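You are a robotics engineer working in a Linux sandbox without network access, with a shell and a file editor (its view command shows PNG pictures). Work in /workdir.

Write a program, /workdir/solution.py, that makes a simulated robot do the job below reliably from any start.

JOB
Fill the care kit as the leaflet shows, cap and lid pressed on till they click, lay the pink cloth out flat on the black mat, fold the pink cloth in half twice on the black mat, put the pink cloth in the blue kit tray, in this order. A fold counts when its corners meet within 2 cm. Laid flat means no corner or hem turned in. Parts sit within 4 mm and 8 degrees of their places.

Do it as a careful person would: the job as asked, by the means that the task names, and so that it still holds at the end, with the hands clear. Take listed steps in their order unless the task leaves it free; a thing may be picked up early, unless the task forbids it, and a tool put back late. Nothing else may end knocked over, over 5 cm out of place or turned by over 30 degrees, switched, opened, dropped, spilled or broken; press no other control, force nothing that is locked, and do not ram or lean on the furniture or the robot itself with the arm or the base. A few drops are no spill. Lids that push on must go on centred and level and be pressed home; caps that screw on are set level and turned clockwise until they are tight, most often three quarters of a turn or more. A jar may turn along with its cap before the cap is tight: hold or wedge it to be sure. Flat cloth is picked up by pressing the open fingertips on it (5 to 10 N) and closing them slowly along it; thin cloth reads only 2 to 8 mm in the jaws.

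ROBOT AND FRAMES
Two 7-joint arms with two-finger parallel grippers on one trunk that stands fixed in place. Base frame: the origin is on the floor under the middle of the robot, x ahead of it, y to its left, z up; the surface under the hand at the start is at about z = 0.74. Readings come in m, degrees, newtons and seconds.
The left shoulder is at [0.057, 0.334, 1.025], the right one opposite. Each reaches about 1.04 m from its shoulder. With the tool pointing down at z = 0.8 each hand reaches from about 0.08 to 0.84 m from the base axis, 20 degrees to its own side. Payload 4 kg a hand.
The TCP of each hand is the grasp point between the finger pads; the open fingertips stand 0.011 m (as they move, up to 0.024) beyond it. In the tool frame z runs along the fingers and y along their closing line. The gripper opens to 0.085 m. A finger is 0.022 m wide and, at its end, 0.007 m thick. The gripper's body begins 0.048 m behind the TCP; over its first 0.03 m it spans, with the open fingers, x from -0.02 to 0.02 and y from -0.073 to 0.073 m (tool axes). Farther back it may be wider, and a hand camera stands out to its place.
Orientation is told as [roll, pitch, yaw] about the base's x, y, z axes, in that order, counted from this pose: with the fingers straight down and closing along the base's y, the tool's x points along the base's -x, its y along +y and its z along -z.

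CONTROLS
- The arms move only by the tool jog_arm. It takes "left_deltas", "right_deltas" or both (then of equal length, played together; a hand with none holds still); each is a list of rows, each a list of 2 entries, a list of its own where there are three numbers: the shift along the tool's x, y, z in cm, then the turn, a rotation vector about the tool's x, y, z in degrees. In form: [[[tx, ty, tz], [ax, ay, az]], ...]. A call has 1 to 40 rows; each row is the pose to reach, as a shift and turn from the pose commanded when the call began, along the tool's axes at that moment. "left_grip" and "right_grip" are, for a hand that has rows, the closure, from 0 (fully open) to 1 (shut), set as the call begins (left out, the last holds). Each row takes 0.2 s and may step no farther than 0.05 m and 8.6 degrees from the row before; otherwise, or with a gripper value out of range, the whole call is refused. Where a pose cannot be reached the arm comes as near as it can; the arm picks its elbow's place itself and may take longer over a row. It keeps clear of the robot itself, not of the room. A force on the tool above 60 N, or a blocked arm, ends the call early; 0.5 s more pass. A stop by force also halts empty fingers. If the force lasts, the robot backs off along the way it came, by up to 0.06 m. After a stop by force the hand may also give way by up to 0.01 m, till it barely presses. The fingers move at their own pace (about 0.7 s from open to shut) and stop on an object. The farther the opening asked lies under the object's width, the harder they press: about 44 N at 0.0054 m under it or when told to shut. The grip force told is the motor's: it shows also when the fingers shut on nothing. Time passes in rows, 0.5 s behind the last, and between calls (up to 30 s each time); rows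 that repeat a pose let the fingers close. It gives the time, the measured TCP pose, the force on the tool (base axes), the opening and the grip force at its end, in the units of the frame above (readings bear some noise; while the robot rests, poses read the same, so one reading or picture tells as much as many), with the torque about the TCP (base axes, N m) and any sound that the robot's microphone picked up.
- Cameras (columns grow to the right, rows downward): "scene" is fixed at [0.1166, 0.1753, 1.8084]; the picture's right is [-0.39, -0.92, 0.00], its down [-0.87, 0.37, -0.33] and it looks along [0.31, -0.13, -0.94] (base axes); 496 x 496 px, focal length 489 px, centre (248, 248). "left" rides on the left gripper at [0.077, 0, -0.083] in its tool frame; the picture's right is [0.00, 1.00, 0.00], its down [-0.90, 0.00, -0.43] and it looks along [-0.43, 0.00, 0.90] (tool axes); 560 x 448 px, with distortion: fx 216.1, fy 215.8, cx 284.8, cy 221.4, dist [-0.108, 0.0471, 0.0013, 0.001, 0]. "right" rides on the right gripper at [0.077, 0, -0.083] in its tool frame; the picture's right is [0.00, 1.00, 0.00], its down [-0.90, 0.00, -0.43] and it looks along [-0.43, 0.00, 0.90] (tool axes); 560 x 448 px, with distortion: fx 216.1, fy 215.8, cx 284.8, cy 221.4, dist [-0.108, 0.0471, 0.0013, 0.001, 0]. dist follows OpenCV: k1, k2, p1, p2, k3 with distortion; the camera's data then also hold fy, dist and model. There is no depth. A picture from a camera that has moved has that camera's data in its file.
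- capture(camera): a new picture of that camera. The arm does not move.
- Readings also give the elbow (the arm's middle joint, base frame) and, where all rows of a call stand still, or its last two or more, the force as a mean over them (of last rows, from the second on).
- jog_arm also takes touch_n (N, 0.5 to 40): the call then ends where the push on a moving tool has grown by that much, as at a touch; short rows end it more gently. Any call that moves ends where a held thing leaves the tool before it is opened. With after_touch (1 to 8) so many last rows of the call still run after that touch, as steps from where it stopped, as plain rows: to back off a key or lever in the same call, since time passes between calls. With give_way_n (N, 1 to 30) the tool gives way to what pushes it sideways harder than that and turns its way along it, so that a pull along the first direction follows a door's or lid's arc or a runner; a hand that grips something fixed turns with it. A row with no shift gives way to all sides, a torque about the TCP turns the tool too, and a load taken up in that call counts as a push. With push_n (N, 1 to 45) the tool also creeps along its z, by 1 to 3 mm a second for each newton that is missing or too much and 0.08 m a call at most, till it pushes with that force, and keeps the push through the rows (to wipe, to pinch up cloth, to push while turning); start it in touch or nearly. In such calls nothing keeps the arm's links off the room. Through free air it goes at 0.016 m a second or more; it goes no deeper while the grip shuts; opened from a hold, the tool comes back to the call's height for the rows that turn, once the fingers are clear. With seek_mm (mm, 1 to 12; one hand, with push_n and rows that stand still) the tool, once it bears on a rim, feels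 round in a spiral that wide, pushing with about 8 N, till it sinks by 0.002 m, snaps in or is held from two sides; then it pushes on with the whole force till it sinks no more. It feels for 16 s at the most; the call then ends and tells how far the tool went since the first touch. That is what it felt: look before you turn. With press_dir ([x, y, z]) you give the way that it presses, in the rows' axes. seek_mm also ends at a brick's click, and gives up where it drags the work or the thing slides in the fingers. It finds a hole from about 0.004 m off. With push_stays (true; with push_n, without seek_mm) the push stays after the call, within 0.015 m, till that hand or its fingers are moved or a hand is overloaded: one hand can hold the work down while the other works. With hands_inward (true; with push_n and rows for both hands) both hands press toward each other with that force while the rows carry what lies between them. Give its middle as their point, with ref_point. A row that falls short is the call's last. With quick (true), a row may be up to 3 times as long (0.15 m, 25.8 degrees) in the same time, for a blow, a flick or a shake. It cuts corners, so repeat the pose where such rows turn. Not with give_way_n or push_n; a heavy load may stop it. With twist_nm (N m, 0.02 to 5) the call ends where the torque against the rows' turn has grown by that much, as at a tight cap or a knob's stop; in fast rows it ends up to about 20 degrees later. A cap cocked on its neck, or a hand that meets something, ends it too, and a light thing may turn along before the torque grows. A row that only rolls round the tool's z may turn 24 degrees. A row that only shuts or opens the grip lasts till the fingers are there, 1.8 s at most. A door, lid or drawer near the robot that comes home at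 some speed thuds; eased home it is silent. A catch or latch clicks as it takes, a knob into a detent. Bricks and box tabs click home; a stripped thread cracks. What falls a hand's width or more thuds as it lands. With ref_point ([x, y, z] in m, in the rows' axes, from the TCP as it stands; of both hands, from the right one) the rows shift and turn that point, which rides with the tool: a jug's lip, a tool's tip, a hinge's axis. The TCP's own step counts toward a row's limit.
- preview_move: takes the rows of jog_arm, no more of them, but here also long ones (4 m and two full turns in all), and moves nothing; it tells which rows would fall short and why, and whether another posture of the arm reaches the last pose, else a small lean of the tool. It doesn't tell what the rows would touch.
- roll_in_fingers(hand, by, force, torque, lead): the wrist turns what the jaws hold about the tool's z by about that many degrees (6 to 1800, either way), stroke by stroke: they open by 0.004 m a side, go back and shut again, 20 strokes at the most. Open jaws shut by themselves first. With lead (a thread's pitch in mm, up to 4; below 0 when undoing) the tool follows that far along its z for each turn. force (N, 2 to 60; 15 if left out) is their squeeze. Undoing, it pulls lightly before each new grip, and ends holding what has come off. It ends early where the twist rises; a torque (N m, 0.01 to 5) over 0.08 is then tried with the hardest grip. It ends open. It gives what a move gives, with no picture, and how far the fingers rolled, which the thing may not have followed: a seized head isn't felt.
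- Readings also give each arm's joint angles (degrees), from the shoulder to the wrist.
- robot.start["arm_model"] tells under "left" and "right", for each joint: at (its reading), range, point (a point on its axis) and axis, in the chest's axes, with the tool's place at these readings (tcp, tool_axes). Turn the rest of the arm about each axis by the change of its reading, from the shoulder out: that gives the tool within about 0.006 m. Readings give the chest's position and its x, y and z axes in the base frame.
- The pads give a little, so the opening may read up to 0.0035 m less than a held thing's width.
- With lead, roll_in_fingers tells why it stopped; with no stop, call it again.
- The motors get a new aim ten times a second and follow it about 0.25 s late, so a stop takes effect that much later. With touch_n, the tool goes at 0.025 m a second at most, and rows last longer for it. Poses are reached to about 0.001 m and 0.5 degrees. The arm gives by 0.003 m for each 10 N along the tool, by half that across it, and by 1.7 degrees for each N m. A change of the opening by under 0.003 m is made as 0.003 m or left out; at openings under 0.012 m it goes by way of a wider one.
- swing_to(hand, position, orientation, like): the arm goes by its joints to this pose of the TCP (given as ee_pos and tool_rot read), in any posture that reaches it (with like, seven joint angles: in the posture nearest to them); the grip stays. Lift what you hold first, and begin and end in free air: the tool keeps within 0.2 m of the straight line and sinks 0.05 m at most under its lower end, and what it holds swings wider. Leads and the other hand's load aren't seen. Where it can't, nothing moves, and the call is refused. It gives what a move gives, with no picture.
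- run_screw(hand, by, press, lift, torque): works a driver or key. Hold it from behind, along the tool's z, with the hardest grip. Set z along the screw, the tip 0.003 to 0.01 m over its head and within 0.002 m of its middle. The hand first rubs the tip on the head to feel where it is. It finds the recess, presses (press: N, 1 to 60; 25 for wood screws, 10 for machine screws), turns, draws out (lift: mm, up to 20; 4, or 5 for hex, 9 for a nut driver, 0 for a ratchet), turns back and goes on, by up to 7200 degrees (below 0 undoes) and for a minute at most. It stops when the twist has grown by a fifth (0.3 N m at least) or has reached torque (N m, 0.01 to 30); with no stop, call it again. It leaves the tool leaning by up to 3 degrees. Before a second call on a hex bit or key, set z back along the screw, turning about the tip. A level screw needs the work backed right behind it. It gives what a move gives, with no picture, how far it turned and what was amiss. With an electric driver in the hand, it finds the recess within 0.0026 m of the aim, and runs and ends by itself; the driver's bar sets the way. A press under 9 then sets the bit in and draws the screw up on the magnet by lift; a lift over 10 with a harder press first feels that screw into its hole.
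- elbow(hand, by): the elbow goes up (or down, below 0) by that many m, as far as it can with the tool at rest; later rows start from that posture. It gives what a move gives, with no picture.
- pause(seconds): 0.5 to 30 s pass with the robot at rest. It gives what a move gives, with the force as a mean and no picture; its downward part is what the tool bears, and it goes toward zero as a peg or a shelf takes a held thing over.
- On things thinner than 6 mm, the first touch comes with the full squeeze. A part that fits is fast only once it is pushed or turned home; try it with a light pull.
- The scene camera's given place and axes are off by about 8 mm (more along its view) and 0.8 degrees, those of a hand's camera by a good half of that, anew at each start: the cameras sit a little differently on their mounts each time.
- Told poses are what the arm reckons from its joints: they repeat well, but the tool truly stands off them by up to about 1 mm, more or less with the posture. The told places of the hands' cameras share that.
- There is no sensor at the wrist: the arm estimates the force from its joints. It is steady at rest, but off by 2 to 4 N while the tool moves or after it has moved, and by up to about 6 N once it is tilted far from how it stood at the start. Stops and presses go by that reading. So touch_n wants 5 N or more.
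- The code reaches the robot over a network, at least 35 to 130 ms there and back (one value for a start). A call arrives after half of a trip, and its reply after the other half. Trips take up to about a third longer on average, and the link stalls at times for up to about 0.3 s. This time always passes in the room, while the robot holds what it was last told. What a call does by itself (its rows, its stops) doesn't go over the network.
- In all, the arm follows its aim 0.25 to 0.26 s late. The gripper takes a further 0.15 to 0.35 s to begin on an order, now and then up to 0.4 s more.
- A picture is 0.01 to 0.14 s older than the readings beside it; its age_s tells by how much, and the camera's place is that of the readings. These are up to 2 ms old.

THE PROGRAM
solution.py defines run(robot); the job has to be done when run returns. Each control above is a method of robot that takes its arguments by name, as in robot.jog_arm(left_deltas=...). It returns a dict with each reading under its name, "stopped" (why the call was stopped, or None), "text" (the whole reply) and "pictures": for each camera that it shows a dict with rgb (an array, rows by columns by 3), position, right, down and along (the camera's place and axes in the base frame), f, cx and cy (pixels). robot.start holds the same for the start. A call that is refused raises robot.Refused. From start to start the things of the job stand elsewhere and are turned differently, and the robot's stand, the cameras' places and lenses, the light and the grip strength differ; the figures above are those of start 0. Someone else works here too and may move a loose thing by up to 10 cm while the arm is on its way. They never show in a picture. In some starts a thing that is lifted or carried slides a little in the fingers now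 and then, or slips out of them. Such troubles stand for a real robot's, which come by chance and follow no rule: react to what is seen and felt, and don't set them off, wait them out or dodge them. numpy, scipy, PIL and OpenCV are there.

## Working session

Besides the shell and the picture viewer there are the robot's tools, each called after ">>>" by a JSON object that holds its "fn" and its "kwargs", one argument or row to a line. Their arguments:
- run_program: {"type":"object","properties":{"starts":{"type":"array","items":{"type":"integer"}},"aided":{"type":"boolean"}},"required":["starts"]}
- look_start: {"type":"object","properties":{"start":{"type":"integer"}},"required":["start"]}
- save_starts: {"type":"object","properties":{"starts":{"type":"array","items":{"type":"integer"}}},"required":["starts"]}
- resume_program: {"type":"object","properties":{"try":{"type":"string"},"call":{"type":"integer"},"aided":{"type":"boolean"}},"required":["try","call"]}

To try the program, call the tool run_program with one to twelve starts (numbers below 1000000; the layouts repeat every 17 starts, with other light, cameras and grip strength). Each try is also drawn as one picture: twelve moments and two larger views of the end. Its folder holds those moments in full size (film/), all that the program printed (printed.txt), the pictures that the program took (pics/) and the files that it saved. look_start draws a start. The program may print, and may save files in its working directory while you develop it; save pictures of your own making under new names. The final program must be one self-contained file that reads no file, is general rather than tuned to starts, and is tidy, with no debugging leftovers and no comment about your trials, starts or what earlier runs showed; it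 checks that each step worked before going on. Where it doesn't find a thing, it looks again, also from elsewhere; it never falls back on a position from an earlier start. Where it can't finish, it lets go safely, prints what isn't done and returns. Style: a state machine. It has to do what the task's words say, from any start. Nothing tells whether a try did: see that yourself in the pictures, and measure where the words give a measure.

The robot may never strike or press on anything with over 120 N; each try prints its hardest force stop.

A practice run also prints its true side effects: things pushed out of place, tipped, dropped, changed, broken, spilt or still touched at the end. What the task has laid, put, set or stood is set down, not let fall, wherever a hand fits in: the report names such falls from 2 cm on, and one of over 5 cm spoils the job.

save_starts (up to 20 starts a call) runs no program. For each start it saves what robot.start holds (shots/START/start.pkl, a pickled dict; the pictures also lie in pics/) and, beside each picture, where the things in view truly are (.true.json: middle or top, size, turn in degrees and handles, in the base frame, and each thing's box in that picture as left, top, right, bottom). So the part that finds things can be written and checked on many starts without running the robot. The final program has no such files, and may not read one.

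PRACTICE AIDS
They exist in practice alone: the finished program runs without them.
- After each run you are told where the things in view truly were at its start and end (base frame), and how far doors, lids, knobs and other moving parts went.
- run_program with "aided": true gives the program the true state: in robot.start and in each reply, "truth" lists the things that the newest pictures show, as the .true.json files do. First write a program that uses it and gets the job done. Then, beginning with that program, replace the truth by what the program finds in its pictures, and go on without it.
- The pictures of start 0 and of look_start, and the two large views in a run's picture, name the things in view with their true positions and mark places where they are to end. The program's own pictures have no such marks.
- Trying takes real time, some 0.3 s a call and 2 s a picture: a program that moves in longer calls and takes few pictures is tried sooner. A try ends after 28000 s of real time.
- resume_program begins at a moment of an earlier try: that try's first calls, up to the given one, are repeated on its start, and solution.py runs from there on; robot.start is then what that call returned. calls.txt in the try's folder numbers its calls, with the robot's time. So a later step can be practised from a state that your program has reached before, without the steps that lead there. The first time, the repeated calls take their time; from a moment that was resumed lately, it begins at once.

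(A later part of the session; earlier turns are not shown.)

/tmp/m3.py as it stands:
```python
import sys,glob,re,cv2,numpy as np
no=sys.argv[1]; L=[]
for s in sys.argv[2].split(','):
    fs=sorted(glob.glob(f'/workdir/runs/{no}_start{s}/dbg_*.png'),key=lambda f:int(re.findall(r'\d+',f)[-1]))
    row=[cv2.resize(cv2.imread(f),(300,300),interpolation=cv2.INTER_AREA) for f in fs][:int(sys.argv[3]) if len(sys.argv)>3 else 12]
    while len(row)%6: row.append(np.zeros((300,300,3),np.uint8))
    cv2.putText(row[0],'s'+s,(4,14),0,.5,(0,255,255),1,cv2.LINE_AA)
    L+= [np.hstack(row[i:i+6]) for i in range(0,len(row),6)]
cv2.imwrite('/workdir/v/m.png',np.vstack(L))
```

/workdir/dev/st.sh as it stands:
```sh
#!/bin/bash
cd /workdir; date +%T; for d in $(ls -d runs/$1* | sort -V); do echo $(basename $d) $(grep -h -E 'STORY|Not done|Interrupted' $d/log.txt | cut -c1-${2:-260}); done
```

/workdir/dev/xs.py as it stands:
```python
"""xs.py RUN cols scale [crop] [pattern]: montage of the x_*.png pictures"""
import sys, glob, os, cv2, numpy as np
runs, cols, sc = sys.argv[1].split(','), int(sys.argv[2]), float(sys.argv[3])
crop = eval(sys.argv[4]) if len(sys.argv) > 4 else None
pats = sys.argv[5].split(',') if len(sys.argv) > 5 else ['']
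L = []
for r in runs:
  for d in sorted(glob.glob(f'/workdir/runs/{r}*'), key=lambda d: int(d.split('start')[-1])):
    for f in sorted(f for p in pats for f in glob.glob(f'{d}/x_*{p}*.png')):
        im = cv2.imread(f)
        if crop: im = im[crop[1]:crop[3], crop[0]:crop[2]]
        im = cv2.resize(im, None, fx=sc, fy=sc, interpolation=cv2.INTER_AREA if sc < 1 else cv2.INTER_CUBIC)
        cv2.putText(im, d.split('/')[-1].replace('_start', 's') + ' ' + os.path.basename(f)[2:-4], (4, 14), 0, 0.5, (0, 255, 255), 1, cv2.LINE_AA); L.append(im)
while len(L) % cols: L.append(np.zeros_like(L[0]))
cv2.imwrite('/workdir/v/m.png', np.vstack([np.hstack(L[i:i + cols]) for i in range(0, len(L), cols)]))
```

>>> {"fn": "run_program", "kwargs": {
  "starts": [68,85,71,88,72,76,93,77,94,82,99,84],
  "aided": true
}}

```text
start 68: the program ran to its end; ended at 544 s after 312 calls; force stops 0; side effects: none; picture: runs/091_start68/film.png
truly, at the start (base frame, m): blue mist bottle middle [0.601, -0.232, 0.784], turned 94.0 degrees; red dust blower middle [0.495, -0.209, 0.784], turned -121.0 degrees; silver polish tin middle [0.441, -0.307, 0.755], turned -40.0 degrees; brown dropper bottle middle [0.392, -0.384, 0.774], turned 151.0 degrees; green swab tube middle [0.347, -0.295, 0.773], turned 128.0 degrees; yellow port brush middle [0.363, -0.202, 0.77], turned -70.0 degrees; orange pump cap middle [0.425, -0.206, 0.754], turned 145.0 degrees; purple tin lid middle [0.556, -0.295, 0.745], turned -92.0 degrees; pink cloth middle [0.764, 0.414, 0.763], its own corners [[0.812, 0.325, 0.758], [0.776, 0.429, 0.74], [0.773, 0.482, 0.758], [0.72, 0.356, 0.741]], 22% lying open; black mat top [0.482, 0.28, 0.74], turned -90.0 degrees; kit case top [0.522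, -0.06, 0.744], turned -90.0 degrees; blue kit tray middle [0.475, -0.06, 0.752], turned -90.0 degrees; care kit leaflet middle [0.767, 0.065, 0.873], turned -81.0 degrees
truly, at the end (base frame, m): blue mist bottle middle [0.4, 0.009, 0.788], turned 129.0 degrees; red dust blower middle [0.396, -0.06, 0.788], turned -88.0 degrees; silver polish tin middle [0.397, -0.124, 0.759], turned -31.0 degrees; brown dropper bottle middle [0.354, 0.008, 0.778], turned -161.0 degrees; green swab tube middle [0.351, -0.051, 0.777], turned 135.0 degrees; yellow port brush middle [0.348, -0.116, 0.774], turned -117.0 degrees; orange pump cap middle [0.4, 0.009, 0.824], turned 170.0 degrees; purple tin lid middle [0.397, -0.124, 0.774], turned -44.0 degrees; pink cloth middle [0.463, 0.241, 0.746], its own corners [[0.377, 0.123, 0.741], [0.399, 0.366, 0.741], [0.426, 0.385, 0.741], [0.378, 0.139, 0.742]], 45% lying open; black mat top [0.482, 0.28, 0.74], turned -90.0 degrees; kit case top [0.522, -0.06, 0.744], turned -90.0 degrees; pocketed middle frame middle [0.497, -0.475, 0.756], turned -90.0 degrees; wide parts rest middle [0.497, -0.525, 0.746], turned -90.0 degrees; copper backed screen middle [0.497, -0.575, 0.754], turned -90.0 degrees; black loudspeaker middle [0.455, -0.661, 0.756], turned -90.0 degrees; small parts rest middle [0.497, -0.683, 0.746], turned -90.0 degrees

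start 85: the program ran to its end; ended at 575 s after 302 calls; force stops 0; side effects: none; picture: runs/091_start85/film.png
truly, at the start (base frame, m): blue mist bottle middle [0.601, -0.232, 0.784], turned 94.0 degrees; red dust blower middle [0.495, -0.209, 0.784], turned -121.0 degrees; silver polish tin middle [0.441, -0.307, 0.755], turned -40.0 degrees; brown dropper bottle middle [0.392, -0.384, 0.774], turned 151.0 degrees; green swab tube middle [0.347, -0.295, 0.773], turned 128.0 degrees; yellow port brush middle [0.363, -0.202, 0.77], turned -70.0 degrees; orange pump cap middle [0.425, -0.206, 0.754], turned 145.0 degrees; purple tin lid middle [0.556, -0.295, 0.745], turned -92.0 degrees; pink cloth middle [0.764, 0.414, 0.763], its own corners [[0.812, 0.325, 0.758], [0.776, 0.429, 0.74], [0.773, 0.482, 0.758], [0.72, 0.356, 0.741]], 22% lying open; black mat top [0.482, 0.28, 0.74], turned -90.0 degrees; kit case top [0.522, -0.06, 0.744], turned -90.0 degrees; blue kit tray middle [0.475, -0.06, 0.752], turned -90.0 degrees; care kit leaflet middle [0.767, 0.065, 0.873], turned -81.0 degrees; pocketed middle frame middle [0.497, -0.475, 0.756], turned -90.0 degrees
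truly, at the end (base frame, m): blue mist bottle middle [0.399, 0.008, 0.788], turned 128.0 degrees; red dust blower middle [0.395, -0.06, 0.788], turned -97.0 degrees; silver polish tin middle [0.396, -0.123, 0.759], turned -31.0 degrees; brown dropper bottle middle [0.353, 0.008, 0.778], turned -170.0 degrees; green swab tube middle [0.349, -0.053, 0.777], turned 135.0 degrees; yellow port brush middle [0.347, -0.117, 0.774], turned -117.0 degrees; orange pump cap middle [0.399, 0.008, 0.824], turned 170.0 degrees; purple tin lid middle [0.396, -0.123, 0.774], turned -44.0 degrees; pink cloth middle [0.527, -0.069, 0.749], its own corners [[0.462, 0.006, 0.746], [0.465, 0.007, 0.746], [0.462, 0.008, 0.747], [0.47, 0.001, 0.745]], 26% lying open; black mat top [0.482, 0.28, 0.74], turned -90.0 degrees; kit case top [0.521, -0.059, 0.744], turned -90.0 degrees; pocketed middle frame middle [0.497, -0.475, 0.756], turned -90.0 degrees; wide parts rest middle [0.497, -0.525, 0.746], turned -90.0 degrees; copper backed screen middle [0.497, -0.575, 0.754], turned -90.0 degrees; black loudspeaker middle [0.455, -0.661, 0.756], turned -90.0 degrees; blue selfie camera middle [0.539, -0.661, 0.756], turned -90.0 degrees

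start 71: the program ran to its end; ended at 530 s after 297 calls; force stops 0; side effects: none; picture: runs/091_start71/film.png
truly, at the start (base frame, m): blue mist bottle middle [0.835, -0.209, 0.784], turned 68.0 degrees; red dust blower middle [0.511, -0.242, 0.784], turned 96.0 degrees; silver polish tin middle [0.466, -0.376, 0.755], turned 104.0 degrees; brown dropper bottle middle [0.673, -0.3, 0.774], turned -28.0 degrees; green swab tube middle [0.729, -0.399, 0.773], turned 77.0 degrees; yellow port brush middle [0.748, -0.28, 0.77], turned -160.0 degrees; orange pump cap middle [0.724, -0.223, 0.754], turned -98.0 degrees; purple tin lid middle [0.425, -0.245, 0.745], turned 171.0 degrees; pink cloth middle [0.874, 0.356, 0.759], its own corners [[0.922, 0.249, 0.772], [0.9, 0.357, 0.741], [0.894, 0.495, 0.741], [0.794, 0.321, 0.741]], 32% lying open; black mat top [0.582, 0.28, 0.74], turned -90.0 degrees; kit case top [0.622, -0.06, 0.744], turned -90.0 degrees; blue kit tray middle [0.575, -0.06, 0.752], turned -90.0 degrees; black loudspeaker middle [0.555, -0.661, 0.756], turned -90.0 degrees; copper backed screen middle [0.597, -0.575, 0.754], turned -90.0 degrees; wide parts rest middle [0.597, -0.525, 0.746], turned -90.0 degrees; pocketed middle frame middle [0.597, -0.475, 0.756], turned -90.0 degrees
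truly, at the end (base frame, m): blue mist bottle middle [0.501, 0.009, 0.788], turned 86.0 degrees; red dust blower middle [0.496, -0.06, 0.788], turned 126.0 degrees; silver polish tin middle [0.496, -0.123, 0.759], turned 128.0 degrees; brown dropper bottle middle [0.454, 0.008, 0.778], turned -10.0 degrees; green swab tube middle [0.451, -0.052, 0.777], turned 89.0 degrees; yellow port brush middle [0.449, -0.115, 0.774], turned -155.0 degrees; orange pump cap middle [0.501, 0.009, 0.824], turned -40.0 degrees; purple tin lid middle [0.496, -0.123, 0.774], turned -156.0 degrees; pink cloth middle [0.564, 0.231, 0.743], its own corners [[0.495, 0.093, 0.741], [0.487, 0.36, 0.741], [0.488, 0.366, 0.741], [0.507, 0.107, 0.75]], 47% lying open; black mat top [0.582, 0.28, 0.74], turned -90.0 degrees; kit case top [0.622, -0.06, 0.744], turned -90.0 degrees; pocketed middle frame middle [0.597, -0.475, 0.756], turned -90.0 degrees; wide parts rest middle [0.597, -0.525, 0.746], turned -90.0 degrees; copper backed screen middle [0.597, -0.575, 0.754], turned -90.0 degrees; black loudspeaker middle [0.555, -0.661, 0.756], turned -90.0 degrees

start 88: the program ran to its end; ended at 563 s after 307 calls; force stops 0; side effects: none; picture: runs/091_start88/film.png
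truly, at the start (base frame, m): blue mist bottle middle [0.835, -0.209, 0.784], turned 68.0 degrees; red dust blower middle [0.511, -0.242, 0.784], turned 96.0 degrees; silver polish tin middle [0.466, -0.376, 0.755], turned 104.0 degrees; brown dropper bottle middle [0.673, -0.3, 0.774], turned -28.0 degrees; green swab tube middle [0.729, -0.399, 0.773], turned 77.0 degrees; yellow port brush middle [0.748, -0.28, 0.77], turned -160.0 degrees; orange pump cap middle [0.724, -0.223, 0.754], turned -98.0 degrees; purple tin lid middle [0.425, -0.245, 0.745], turned 171.0 degrees; pink cloth middle [0.874, 0.356, 0.759], its own corners [[0.922, 0.249, 0.772], [0.9, 0.357, 0.741], [0.894, 0.495, 0.741], [0.794, 0.321, 0.741]], 32% lying open; black mat top [0.582, 0.28, 0.74], turned -90.0 degrees; kit case top [0.622, -0.06, 0.744], turned -90.0 degrees; copper backed screen middle [0.597, -0.575, 0.754], turned -90.0 degrees; blue kit tray middle [0.575, -0.06, 0.752], turned -90.0 degrees; wide parts rest middle [0.597, -0.525, 0.746], turned -90.0 degrees; pocketed middle frame middle [0.597, -0.475, 0.756], turned -90.0 degrees; small parts rest middle [0.597, -0.683, 0.746], turned -90.0 degrees
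truly, at the end (base frame, m): blue mist bottle middle [0.501, 0.008, 0.788], turned 96.0 degrees; red dust blower middle [0.496, -0.06, 0.788], turned 127.0 degrees; silver polish tin middle [0.497, -0.124, 0.759], turned 137.0 degrees; brown dropper bottle middle [0.455, 0.008, 0.778], turned 0.0 degrees; green swab tube middle [0.451, -0.051, 0.777], turned 89.0 degrees; yellow port brush middle [0.448, -0.116, 0.774], turned -155.0 degrees; orange pump cap middle [0.501, 0.008, 0.824], turned -41.0 degrees; purple tin lid middle [0.497, -0.124, 0.774], turned -155.0 degrees; pink cloth middle [0.619, -0.066, 0.747], its own corners [[0.55, 0.005, 0.746], [0.548, 0.004, 0.747], [0.549, 0.003, 0.748], [0.548, -0.005, 0.746]], 27% lying open; black mat top [0.582, 0.28, 0.74], turned -90.0 degrees; kit case top [0.622, -0.06, 0.744], turned -90.0 degrees; pocketed middle frame middle [0.597, -0.475, 0.756], turned -90.0 degrees; wide parts rest middle [0.597, -0.525, 0.746], turned -90.0 degrees; copper backed screen middle [0.597, -0.575, 0.754], turned -90.0 degrees; black loudspeaker middle [0.555, -0.661, 0.756], turned -90.0 degrees

start 72: the program ran to its end; ended at 496 s after 278 calls; force stops 0; side effects: none; picture: runs/091_start72/film.png
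truly, at the start (base frame, m): blue mist bottle middle [0.667, -0.325, 0.784], turned 26.0 degrees; red dust blower middle [0.36, -0.464, 0.784], turned -122.0 degrees; silver polish tin middle [0.509, -0.419, 0.755], turned -106.0 degrees; brown dropper bottle middle [0.722, -0.363, 0.774], turned 138.0 degrees; green swab tube middle [0.343, -0.313, 0.773], turned 98.0 degrees; yellow port brush middle [0.407, -0.317, 0.77], turned -125.0 degrees; orange pump cap middle [0.391, -0.373, 0.754], turned 13.0 degrees; purple tin lid middle [0.433, -0.427, 0.745], turned 180.0 degrees; pink cloth middle [0.724, 0.288, 0.76], its own corners [[0.809, 0.225, 0.753], [0.75, 0.307, 0.741], [0.715, 0.411, 0.741], [0.663, 0.206, 0.741]], 31% lying open; black mat top [0.432, 0.18, 0.74], turned -90.0 degrees; kit case top [0.472, -0.16, 0.744], turned -90.0 degrees; blue kit tray middle [0.425, -0.16, 0.752], turned -90.0 degrees; care kit leaflet middle [0.756, -0.023, 0.873], turned -92.0 degrees; pocketed middle frame middle [0.447, -0.575, 0.756], turned -90.0 degrees
truly, at the end (base frame, m): blue mist bottle middle [0.351, -0.092, 0.788], turned 134.0 degrees; red dust blower middle [0.346, -0.16, 0.788], turned -67.0 degrees; silver polish tin middle [0.346, -0.224, 0.759], turned -74.0 degrees; brown dropper bottle middle [0.304, -0.091, 0.778], turned 55.0 degrees; green swab tube middle [0.3, -0.152, 0.777], turned 111.0 degrees; yellow port brush middle [0.298, -0.216, 0.774], turned -121.0 degrees; orange pump cap middle [0.351, -0.092, 0.824], turned 10.0 degrees; purple tin lid middle [0.346, -0.224, 0.774], turned -105.0 degrees; pink cloth middle [0.413, 0.131, 0.744], its own corners [[0.345, -0.003, 0.741], [0.344, 0.263, 0.741], [0.348, 0.268, 0.742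], [0.351, 0.002, 0.752]], 45% lying open; black mat top [0.432, 0.18, 0.74], turned -90.0 degrees; kit case top [0.472, -0.16, 0.744], turned -90.0 degrees; pocketed middle frame middle [0.447, -0.575, 0.756], turned -90.0 degrees; wide parts rest middle [0.447, -0.625, 0.746], turned -90.0 degrees; blue kit tray middle [0.425, -0.16, 0.752], turned -90.0 degrees; copper backed screen middle [0.447, -0.675, 0.754], turned -90.0 degrees

start 76: the program ran to its end; ended at 535 s after 280 calls; force stops 0; side effects: none; picture: runs/091_start76/film.png
truly, at the start (base frame, m): blue mist bottle middle [0.402, -0.414, 0.784], turned -170.0 degrees; red dust blower middle [0.828, -0.475, 0.784], turned -179.0 degrees; silver polish tin middle [0.51, -0.429, 0.755], turned 70.0 degrees; brown dropper bottle middle [0.594, -0.489, 0.774], turned 94.0 degrees; green swab tube middle [0.481, -0.512, 0.773], turned 101.0 degrees; yellow port brush middle [0.425, -0.539, 0.77], turned 131.0 degrees; orange pump cap middle [0.721, -0.572, 0.754], turned -76.0 degrees; purple tin lid middle [0.676, -0.473, 0.745], turned -156.0 degrees; pink cloth middle [0.903, 0.204, 0.759], its own corners [[0.99, 0.128, 0.76], [0.929, 0.21, 0.743], [0.917, 0.307, 0.762], [0.836, 0.125, 0.741]], 28% lying open; black mat top [0.582, 0.08, 0.74], turned -90.0 degrees; kit case top [0.622, -0.26, 0.744], turned -90.0 degrees; blue kit tray middle [0.575, -0.26, 0.752], turned -90.0 degrees
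truly, at the end (base frame, m): blue mist bottle middle [0.501, -0.191, 0.788], turned -139.0 degrees; red dust blower middle [0.496, -0.26, 0.788], turned -130.0 degrees; silver polish tin middle [0.497, -0.323, 0.759], turned 72.0 degrees; brown dropper bottle middle [0.454, -0.191, 0.778], turned 130.0 degrees; green swab tube middle [0.45, -0.252, 0.777], turned 137.0 degrees; yellow port brush middle [0.448, -0.316, 0.774], turned 143.0 degrees; orange pump cap middle [0.501, -0.191, 0.824], turned -28.0 degrees; purple tin lid middle [0.497, -0.323, 0.774], turned -172.0 degrees; pink cloth middle [0.624, -0.256, 0.747], its own corners [[0.554, -0.179, 0.745], [0.556, -0.178, 0.745], [0.547, -0.2, 0.747], [0.554, -0.199, 0.745]], 27% lying open; black mat top [0.582, 0.08, 0.74], turned -90.0 degrees; kit case top [0.622, -0.26, 0.744], turned -90.0 degrees; blue kit tray middle [0.575, -0.26, 0.752], turned -90.0 degrees

start 93: the program ran to its end; ended at 478 s after 258 calls; force stops 0; side effects: none; picture: runs/091_start93/film.png
truly, at the start (base frame, m): blue mist bottle middle [0.402, -0.414, 0.784], turned -170.0 degrees; red dust blower middle [0.828, -0.475, 0.784], turned -179.0 degrees; silver polish tin middle [0.51, -0.429, 0.755], turned 70.0 degrees; brown dropper bottle middle [0.593, -0.489, 0.774], turned 94.0 degrees; green swab tube middle [0.481, -0.512, 0.773], turned 101.0 degrees; yellow port brush middle [0.425, -0.539, 0.77], turned 131.0 degrees; orange pump cap middle [0.721, -0.572, 0.754], turned -76.0 degrees; purple tin lid middle [0.675, -0.474, 0.745], turned -156.0 degrees; pink cloth middle [0.903, 0.204, 0.759], its own corners [[0.99, 0.128, 0.76], [0.929, 0.209, 0.743], [0.917, 0.306,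 0.762], [0.836, 0.125, 0.741]], 28% lying open; black mat top [0.582, 0.08, 0.74], turned -90.0 degrees; kit case top [0.622, -0.26, 0.744], turned -90.0 degrees; blue kit tray middle [0.575, -0.26, 0.752], turned -90.0 degrees; pocketed middle frame middle [0.597, -0.675, 0.756], turned -90.0 degrees
truly, at the end (base frame, m): blue mist bottle middle [0.5, -0.191, 0.788], turned -139.0 degrees; red dust blower middle [0.496, -0.26, 0.788], turned -138.0 degrees; silver polish tin middle [0.496, -0.323, 0.759], turned 84.0 degrees; brown dropper bottle middle [0.453, -0.192, 0.778], turned 120.0 degrees; green swab tube middle [0.449, -0.252, 0.777], turned 136.0 degrees; yellow port brush middle [0.448, -0.316, 0.774], turned 143.0 degrees; orange pump cap middle [0.5, -0.191, 0.824], turned -40.0 degrees; purple tin lid middle [0.496, -0.323, 0.774], turned 168.0 degrees; pink cloth middle [0.565, 0.033, 0.745], its own corners [[0.489, -0.087, 0.741], [0.496, 0.158, 0.741], [0.496, 0.161, 0.741], [0.494, -0.085, 0.754]], 43% lying open; black mat top [0.582, 0.08, 0.74], turned -90.0 degrees; kit case top [0.622, -0.26, 0.744], turned -90.0 degrees; blue kit tray middle [0.574, -0.26, 0.752], turned -90.0 degrees

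start 77: the program ran to its end; ended at 648 s after 347 calls; force stops 0; side effects: none; picture: runs/091_start77/film.png
truly, at the start (base frame, m): blue mist bottle middle [0.585, -0.327, 0.784], turned 130.0 degrees; red dust blower middle [0.419, -0.335, 0.784], turned -43.0 degrees; silver polish tin middle [0.44, -0.427, 0.755], turned 16.0 degrees; brown dropper bottle middle [0.717, -0.26, 0.774], turned 108.0 degrees; green swab tube middle [0.771, -0.406, 0.773], turned -158.0 degrees; yellow port brush middle [0.55, -0.416, 0.77], turned 82.0 degrees; orange pump cap middle [0.81, -0.336, 0.754], turned 162.0 degrees; purple tin lid middle [0.52, -0.267, 0.745], turned -160.0 degrees; pink cloth middle [0.948, 0.308, 0.758], its own corners [[0.966, 0.176, 0.742], [0.976, 0.306, 0.741], [0.993, 0.433, 0.741], [0.859, 0.274, 0.741]], 34% lying open; black mat top [0.582, 0.23, 0.74], turned -90.0 degrees; kit case top [0.622, -0.11, 0.744], turned -90.0 degrees; blue kit tray middle [0.575, -0.11, 0.752], turned -90.0 degrees; pocketed middle frame middle [0.597, -0.525, 0.756], turned -90.0 degrees
truly, at the end (base frame, m): blue mist bottle middle [0.505, -0.042, 0.788], turned 162.0 degrees; red dust blower middle [0.499, -0.11, 0.788], turned 3.0 degrees; silver polish tin middle [0.497, -0.173, 0.759], turned 47.0 degrees; brown dropper bottle middle [0.458, -0.041, 0.778], turned 158.0 degrees; green swab tube middle [0.454, -0.1, 0.777], turned -142.0 degrees; yellow port brush middle [0.45, -0.165, 0.774], turned 95.0 degrees; orange pump cap middle [0.505, -0.042, 0.824], turned 173.0 degrees; purple tin lid middle [0.497, -0.173, 0.774], turned -127.0 degrees; pink cloth middle [0.623, -0.12, 0.748], its own corners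 [[0.55, -0.046, 0.747], [0.563, -0.046, 0.753], [0.555, -0.05, 0.745], [0.564, -0.044, 0.745]], 26% lying open; black mat top [0.582, 0.23, 0.74], turned -90.0 degrees; kit case top [0.625, -0.113, 0.744], turned -92.0 degrees; pocketed middle frame middle [0.597, -0.525, 0.756], turned -90.0 degrees; wide parts rest middle [0.597, -0.575, 0.746], turned -90.0 degrees; copper backed screen middle [0.597, -0.625, 0.754], turned -90.0 degrees; blue kit tray middle [0.577, -0.112, 0.752], turned -92.0 degrees

start 94: the program ran to its end; ended at 635 s after 348 calls; force stops 0; side effects: none; picture: runs/091_start94/film.png
truly, at the start (base frame, m): blue mist bottle middle [0.585, -0.327, 0.784], turned 130.0 degrees; red dust blower middle [0.419, -0.335, 0.784], turned -43.0 degrees; silver polish tin middle [0.44, -0.427, 0.755], turned 16.0 degrees; brown dropper bottle middle [0.717, -0.26, 0.774], turned 108.0 degrees; green swab tube middle [0.771, -0.406, 0.773], turned -158.0 degrees; yellow port brush middle [0.55, -0.416, 0.77], turned 82.0 degrees; orange pump cap middle [0.81, -0.336, 0.754], turned 162.0 degrees; purple tin lid middle [0.52, -0.267, 0.745], turned -160.0 degrees; pink cloth middle [0.948, 0.308, 0.758], its own corners [[0.966, 0.176, 0.742], [0.976, 0.306, 0.741], [0.993, 0.433, 0.741], [0.859, 0.274, 0.741]], 34% lying open; black mat top [0.582, 0.23, 0.74], turned -90.0 degrees; kit case top [0.622, -0.11, 0.744], turned -90.0 degrees; black loudspeaker middle [0.555, -0.711, 0.756], turned -90.0 degrees; copper backed screen middle [0.597, -0.625, 0.754], turned -90.0 degrees; small parts rest middle [0.597, -0.733, 0.746], turned -90.0 degrees; wide parts rest middle [0.597, -0.575, 0.746], turned -90.0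 degrees; pocketed middle frame middle [0.597, -0.525, 0.756], turned -90.0 degrees
truly, at the end (base frame, m): blue mist bottle middle [0.501, -0.042, 0.788], turned 154.0 degrees; red dust blower middle [0.496, -0.11, 0.788], turned 4.0 degrees; silver polish tin middle [0.496, -0.173, 0.759], turned 50.0 degrees; brown dropper bottle middle [0.454, -0.042, 0.778], turned 158.0 degrees; green swab tube middle [0.451, -0.101, 0.777], turned -142.0 degrees; yellow port brush middle [0.449, -0.165, 0.774], turned 91.0 degrees; orange pump cap middle [0.501, -0.042, 0.824], turned 176.0 degrees; purple tin lid middle [0.496, -0.173, 0.774], turned -118.0 degrees; pink cloth middle [0.54, 0.326, 0.742], its own corners [[0.394, 0.177, 0.741], [0.397, 0.469, 0.741], [0.694, 0.472, 0.741], [0.599, 0.245, 0.762]], 94% lying open; black mat top [0.582, 0.23, 0.74], turned -90.0 degrees; kit case top [0.622, -0.11, 0.744], turned -90.0 degrees; pocketed middle frame middle [0.597, -0.525, 0.756], turned -90.0 degrees; wide parts rest middle [0.597, -0.575, 0.746], turned -90.0 degrees; copper backed screen middle [0.597, -0.625, 0.754], turned -90.0 degrees; blue kit tray middle [0.575, -0.11, 0.752], turned -90.0 degrees

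start 82: the program ran to its end; ended at 631 s after 336 calls; force stops 0; side effects: none; picture: runs/091_start82/film.png
truly, at the start (base frame, m): blue mist bottle middle [0.682, -0.325, 0.784], turned 4.0 degrees; red dust blower middle [0.571, -0.319, 0.784], turned 42.0 degrees; silver polish tin middle [0.614, -0.424, 0.755], turned -5.0 degrees; brown dropper bottle middle [0.572, -0.49, 0.774], turned 89.0 degrees; green swab tube middle [0.541, -0.399, 0.773], turned 40.0 degrees; yellow port brush middle [0.475, -0.515, 0.77], turned 105.0 degrees; orange pump cap middle [0.438, -0.439, 0.754], turned 153.0 degrees; purple tin lid middle [0.426, -0.372, 0.745], turned 134.0 degrees; pink cloth middle [0.916, 0.277, 0.759], its own corners [[0.993, 0.191, 0.764], [0.948, 0.277, 0.741], [0.926, 0.433, 0.762], [0.872, 0.24, 0.741]], 34% lying open; black mat top [0.582, 0.18, 0.74], turned -90.0 degrees; kit case top [0.622, -0.16, 0.744], turned -90.0 degrees; blue kit tray middle [0.575, -0.16, 0.752], turned -90.0 degrees; pocketed middle frame middle [0.597, -0.575, 0.756], turned -90.0 degrees
truly, at the end (base frame, m): blue mist bottle middle [0.5, -0.091, 0.788], turned 42.0 degrees; red dust blower middle [0.496, -0.16, 0.788], turned 73.0 degrees; silver polish tin middle [0.497, -0.223, 0.759], turned 8.0 degrees; brown dropper bottle middle [0.455, -0.092, 0.778], turned 138.0 degrees; green swab tube middle [0.451, -0.151, 0.777], turned 62.0 degrees; yellow port brush middle [0.449, -0.215, 0.774], turned 146.0 degrees; orange pump cap middle [0.5, -0.091, 0.824], turned -163.0 degrees; purple tin lid middle [0.497, -0.223, 0.774], turned -165.0 degrees; pink cloth middle [0.668, 0.248, 0.742], its own corners [[0.86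, 0.161, 0.741], [0.745, 0.434, 0.741], [0.477, 0.337, 0.741], [0.604, 0.113, 0.741]], 97% lying open; black mat top [0.582, 0.18, 0.74], turned -90.0 degrees; kit case top [0.622, -0.16, 0.744], turned -90.0 degrees; pocketed middle frame middle [0.597, -0.575, 0.756], turned -90.0 degrees; blue kit tray middle [0.575, -0.16, 0.752], turned -90.0 degrees; wide parts rest middle [0.597, -0.625, 0.746], turned -90.0 degrees; copper backed screen middle [0.597, -0.675, 0.754], turned -90.0 degrees

start 99: the program ran to its end; ended at 611 s after 336 calls; force stops 0; side effects: none; picture: runs/091_start99/film.png
truly, at the start (base frame, m): blue mist bottle middle [0.682, -0.325, 0.784], turned 4.0 degrees; red dust blower middle [0.571, -0.319, 0.784], turned 42.0 degrees; silver polish tin middle [0.613, -0.425, 0.755], turned -5.0 degrees; brown dropper bottle middle [0.572, -0.491, 0.774], turned 89.0 degrees; green swab tube middle [0.541, -0.399, 0.773], turned 40.0 degrees; yellow port brush middle [0.475, -0.515, 0.77], turned 105.0 degrees; orange pump cap middle [0.438, -0.439, 0.754], turned 153.0 degrees; purple tin lid middle [0.426, -0.372, 0.745], turned 134.0 degrees; pink cloth middle [0.916, 0.276, 0.759], its own corners [[0.993, 0.19, 0.764], [0.948, 0.277, 0.741], [0.926, 0.433, 0.762], [0.872, 0.239, 0.741]], 34% lying open; black mat top [0.582, 0.18, 0.74], turned -90.0 degrees; kit case top [0.622, -0.16, 0.744], turned -90.0 degrees; pocketed middle frame middle [0.597, -0.575, 0.756], turned -90.0 degrees; blue kit tray middle [0.575, -0.16, 0.752], turned -90.0 degrees; wide parts rest middle [0.597, -0.625, 0.746], turned -90.0 degrees; copper backed screen middle [0.597, -0.675, 0.754], turned -90.0 degrees
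truly, at the end (base frame, m): blue mist bottle middle [0.501, -0.091, 0.788], turned 32.0 degrees; red dust blower middle [0.496, -0.16, 0.788], turned 82.0 degrees; silver polish tin middle [0.497, -0.224, 0.759], turned 8.0 degrees; brown dropper bottle middle [0.455, -0.092, 0.778], turned 138.0 degrees; green swab tube middle [0.451, -0.151, 0.777], turned 52.0 degrees; yellow port brush middle [0.449, -0.216, 0.774], turned 136.0 degrees; orange pump cap middle [0.501, -0.091, 0.824], turned -163.0 degrees; purple tin lid middle [0.497, -0.224, 0.774], turned -166.0 degrees; pink cloth middle [0.612, -0.14, 0.749], its own corners [[0.534, -0.07, 0.746], [0.576, -0.091, 0.747], [0.526, -0.097, 0.76], [0.539, -0.07, 0.745]], 28% lying open; black mat top [0.582, 0.18, 0.74], turned -90.0 degrees; kit case top [0.622, -0.16, 0.744], turned -90.0 degrees; pocketed middle frame middle [0.597, -0.575, 0.756], turned -90.0 degrees; blue kit tray middle [0.575, -0.16, 0.752], turned -90.0 degrees; wide parts rest middle [0.597, -0.625, 0.746], turned -90.0 degrees

start 84: the program ran to its end; ended at 430 s after 237 calls; force stops 0; side effects: none; picture: runs/091_start84/film.png
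truly, at the start (base frame, m): blue mist bottle middle [0.271, -0.573, 0.784], turned 11.0 degrees; red dust blower middle [0.515, -0.448, 0.784], turned 177.0 degrees; silver polish tin middle [0.275, -0.458, 0.755], turned -63.0 degrees; brown dropper bottle middle [0.399, -0.407, 0.774], turned 155.0 degrees; green swab tube middle [0.582, -0.399, 0.773], turned -68.0 degrees; yellow port brush middle [0.44, -0.506, 0.77], turned -65.0 degrees; orange pump cap middle [0.391, -0.458, 0.754], turned -70.0 degrees; purple tin lid middle [0.361, -0.528, 0.745], turned 7.0 degrees; pink cloth middle [0.716, 0.099, 0.761], its own corners [[0.788, 0.025, 0.748], [0.738, 0.111, 0.743], [0.696, 0.21, 0.741], [0.672, 0.021, 0.742]], 29% lying open; black mat top [0.432, 0.08, 0.74], turned -90.0 degrees; kit case top [0.472, -0.26, 0.744], turned -90.0 degrees; pocketed middle frame middle [0.447, -0.675, 0.756], turned -90.0 degrees; wide parts rest middle [0.447, -0.725, 0.746], turned -90.0 degrees; blue kit tray middle [0.425, -0.26, 0.752], turned -90.0 degrees; copper backed screen middle [0.447, -0.775, 0.754], turned -90.0 degrees; black loudspeaker middle [0.405, -0.861, 0.756], turned -90.0 degrees
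truly, at the end (base frame, m): blue mist bottle middle [0.349, -0.192, 0.788], turned 96.0 degrees; red dust blower middle [0.346, -0.26, 0.788], turned -135.0 degrees; silver polish tin middle [0.347, -0.324, 0.759], turned -30.0 degrees; brown dropper bottle middle [0.304, -0.193, 0.778], turned -162.0 degrees; green swab tube middle [0.3, -0.252, 0.777], turned 77.0 degrees; yellow port brush middle [0.298, -0.316, 0.774], turned -57.0 degrees; orange pump cap middle [0.349, -0.192, 0.824], turned 7.0 degrees; purple tin lid middle [0.347, -0.324, 0.774], turned -8.0 degrees; pink cloth middle [0.416, 0.031, 0.743], its own corners [[0.345, -0.104, 0.741], [0.344, 0.165, 0.741], [0.35, 0.162, 0.742], [0.348, -0.099, 0.743]], 47% lying open; black mat top [0.432, 0.08, 0.74], turned -90.0 degrees; kit case top [0.472, -0.26, 0.744], turned -90.0 degrees; blue kit tray middle [0.424, -0.26, 0.752], turned -90.0 degrees; pocketed middle frame middle [0.447, -0.675, 0.756], turned -90.0 degrees; care kit leaflet middle [0.731, -0.249, 0.873], turned -84.0 degrees; wide parts rest middle [0.447, -0.725, 0.746], turned -90.0 degrees
```

```bash
cd /workdir && dev/st.sh 091 500; python3 dev/xs.py 091 1 1 None none 2>/dev/null; grep -h "is_rectangle" runs/091_start{68,71,72,93,84}/log.txt
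```

```text
11:12:03
091_start68 Interrupted: the hand fell short STORY sur k k k k k k k k 22 D 49 D 57 D 64 S 66 S 78 S 83 S 86 S 89 S 92 S S S 97 P2.0/2.0 J2.0/2.0 50 T-B[21,13][-8,13] h1 h-0 P5.5/1.5 J37.6/37.6 42 T-B[27,19][1,16] REJECTED
091_start71 Interrupted: the fingers are empty STORY sur rec sur k k k k k k k k 31 D 46 D 66 S 72 S 91 S 97 S 96 S 98 S 98 S 97 I 98 P2.0/2.0 J2.0/2.0 49 T-B[-1,6][4,17] h-0 h-2 h0 P0.0/3.2 J38.3/38.0 45 T-B[1,6][12,14] REJECTED
091_start72 STORY sur k k k k k k k k 28 D 51 D 59 S 77 S 80 S 95 S 98 S 95 S 95 I 98 C 99 P2.3/2.1 J2.3/2.1 49 T-B[1,-1][1,1] h-1 h-5 h0 P6.3/2.3 J38.0/38.0 43 T-B[4,5][6,5] REJECTED
091_start76 STORY sur k k k k k k k k 27 D 42 D 70 S 79 S 94 S 96 S 97 I 99 P1.9/2.3 J1.9/2.3 50 T-B[-2,0][4,6] h-2 h-3 h0 P2.3/4.2 R3.4 J1.9/3.0 24 all21 [3,2][3,-19][2,1] F1.5 J1.5 26 all24 [2,1][0,-20][-7,-21]
091_start77 STORY sur k k k k k k k k 34 D 34 D 53 D 70 S 78 S 93 S 95 S 95 S 95 I S 96 S 97 I 98 C 96 C 96 I 98 P2.0/2.0 J2.0/2.0 50 T-B[-1,-2][-4,-4] h-2 h-4 h-0 P7.5/3.6 R4.8 J2.3/3.6 25 all24 [-24,4][-9,-6][-9,5] F4.4 J4.4 25 all14 [-14,-2][-9,-6][-1,-2]
091_start82 Gave up, as CAP. Not done: lay the cloth flat; fold it in half; fold it in half again; put it in the tray STORY sur k k k k k k k k 34 D 44 D 50 D 53 D 64 S 79 S 77 S 77 S 77 C 79 S 81 S 81 S 81 S 81 D 89 S 95 S 95 S 93 S C 96 S 97 S 97 S 94 I 97 C 94 S
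091_start84 STORY sur k k k k k k k k 28 D 46 D 63 S 98 C 100 P2.3/1.9 J2.3/1.9 50 T-B[-1,-1][-1,2] h-2 h-2 h-0 P1.1/2.3 J37.6/38.0 44 T-B[6,-3][3,5] REJECTED
091_start85 STORY sur k k k k k k k k 23 D 51 D 56 D 62 S 55 D 59 S 81 S 91 S 93 S 94 S 98 P2.3/2.3 J2.3/2.3 49 T-B[-2,3][-2,-2] h-2 h-6 h-5 h-0 P8.4/3.2 R3.5 J2.3/4.3 25 all18 [2,1][9,-10][0,6] F3.5 J3.2 25 all11 [3,1][8,-5][0,2]
091_start88 STORY sur k k k k k k k k 31 D 48 D 70 S 85 S 92 S 97 S 97 S 94 I 97 C 95 S 97 C 98 P2.3/2.0 J2.3/2.0 49 T-B[-2,-1][6,6] h-0 h-3 h-0 P2.3/2.9 R2.3 J2.0/2.3 25 all25 [-4,3][-8,-22][-2,1] F3.6 J3.6 25 all10 [-2,-1][-2,-10][-1,-2]
091_start93 STORY sur k k k k k k k k 26 D 40 D 54 D 79 S 93 S 96 C 95 S 98 P2.4/2.4 J2.4/2.4 49 T-B[-2,-1][3,2] h-1 h-6 h-3 h0 P2.0/1.5 J38.4/38.4 41 T-B[0,3][5,2] REJECTED
091_start94 Gave up, as CAP. Not done: lay the cloth flat; fold it in half; fold it in half again; put it in the tray STORY sur k k k k k k k k 33 D 35 D 52 D 65 S 77 S 78 S 79 S 80 S 80 S 81 C 82 S 83 S 82 S 83 S 83 S 83 C 83 S 83 S 83 S 83 S 84 P2.6/2.9 J2.6/2.6 91 S 92 S 92 S 92 C 91 S
091_start99 STORY sur k k k k k k k k 34 D 41 D 49 D 62 S 59 S 66 S S 92 S 87 S C 98 P2.4/2.1 J2.4/2.1 49 T-B[19,7][-4,5] h0 h-0 P1.8/3.5 R2.8 J1.8/2.8 24 all32 [-14,1][-24,-18][-2,5] F1.8 J0.0 22 all29 [-13,1][-23,-18][-4,2] F2.1 J1.0 25 all52 [-5,0][-13,-27][37,-21]
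    is_rectangle (True, [154, 312], 1.01)
    is_rectangle (np.False_, [152, 269], 0.85)
    is_rectangle (True, [151, 303], 0.99)
    is_rectangle (np.False_, [150, 280], 0.91)
    is_rectangle (True, [152, 299], 0.99)
    is_rectangle (np.False_, [152, 274], 0.86)
    is_rectangle (True, [152, 301], 0.99)
    is_rectangle (np.False_, [149, 261], 0.82)
    is_rectangle (True, [152, 300], 1.0)
    is_rectangle (np.False_, [152, 270], 0.89)
```

```bash
cd /workdir && for s in 72 84 93 76; do echo == $s; dev/seg.sh runs/091_start$s "STATE fold_twice" "J3|STATE inspect" 230 2>/dev/null | head -60; done | cut -c1-230 | head -150; cat dev/seg.sh
```

```text
== 72

== 84

== 93

== 76

#!/bin/bash
# seg.sh RUNDIR FROM TO [width]: log between two patterns, one line a call
sed -n "/$2/,/$3/p" /workdir/runs/$1/log.txt | sed -E 's/F=\[[^]]*\]//g; s/\{[^}]*\}//; s/\.[0-9]([],])/\1/g' | paste -sd' ' | sed 's/  #/\n#/g' | sed -E 's/ +/ /g; s/, /,/g' | cut -c1-${4:-200}
```

```bash
cd /workdir && python3 /tmp/m3.py 091 94,82,99 18
```

```text
(no output)
```

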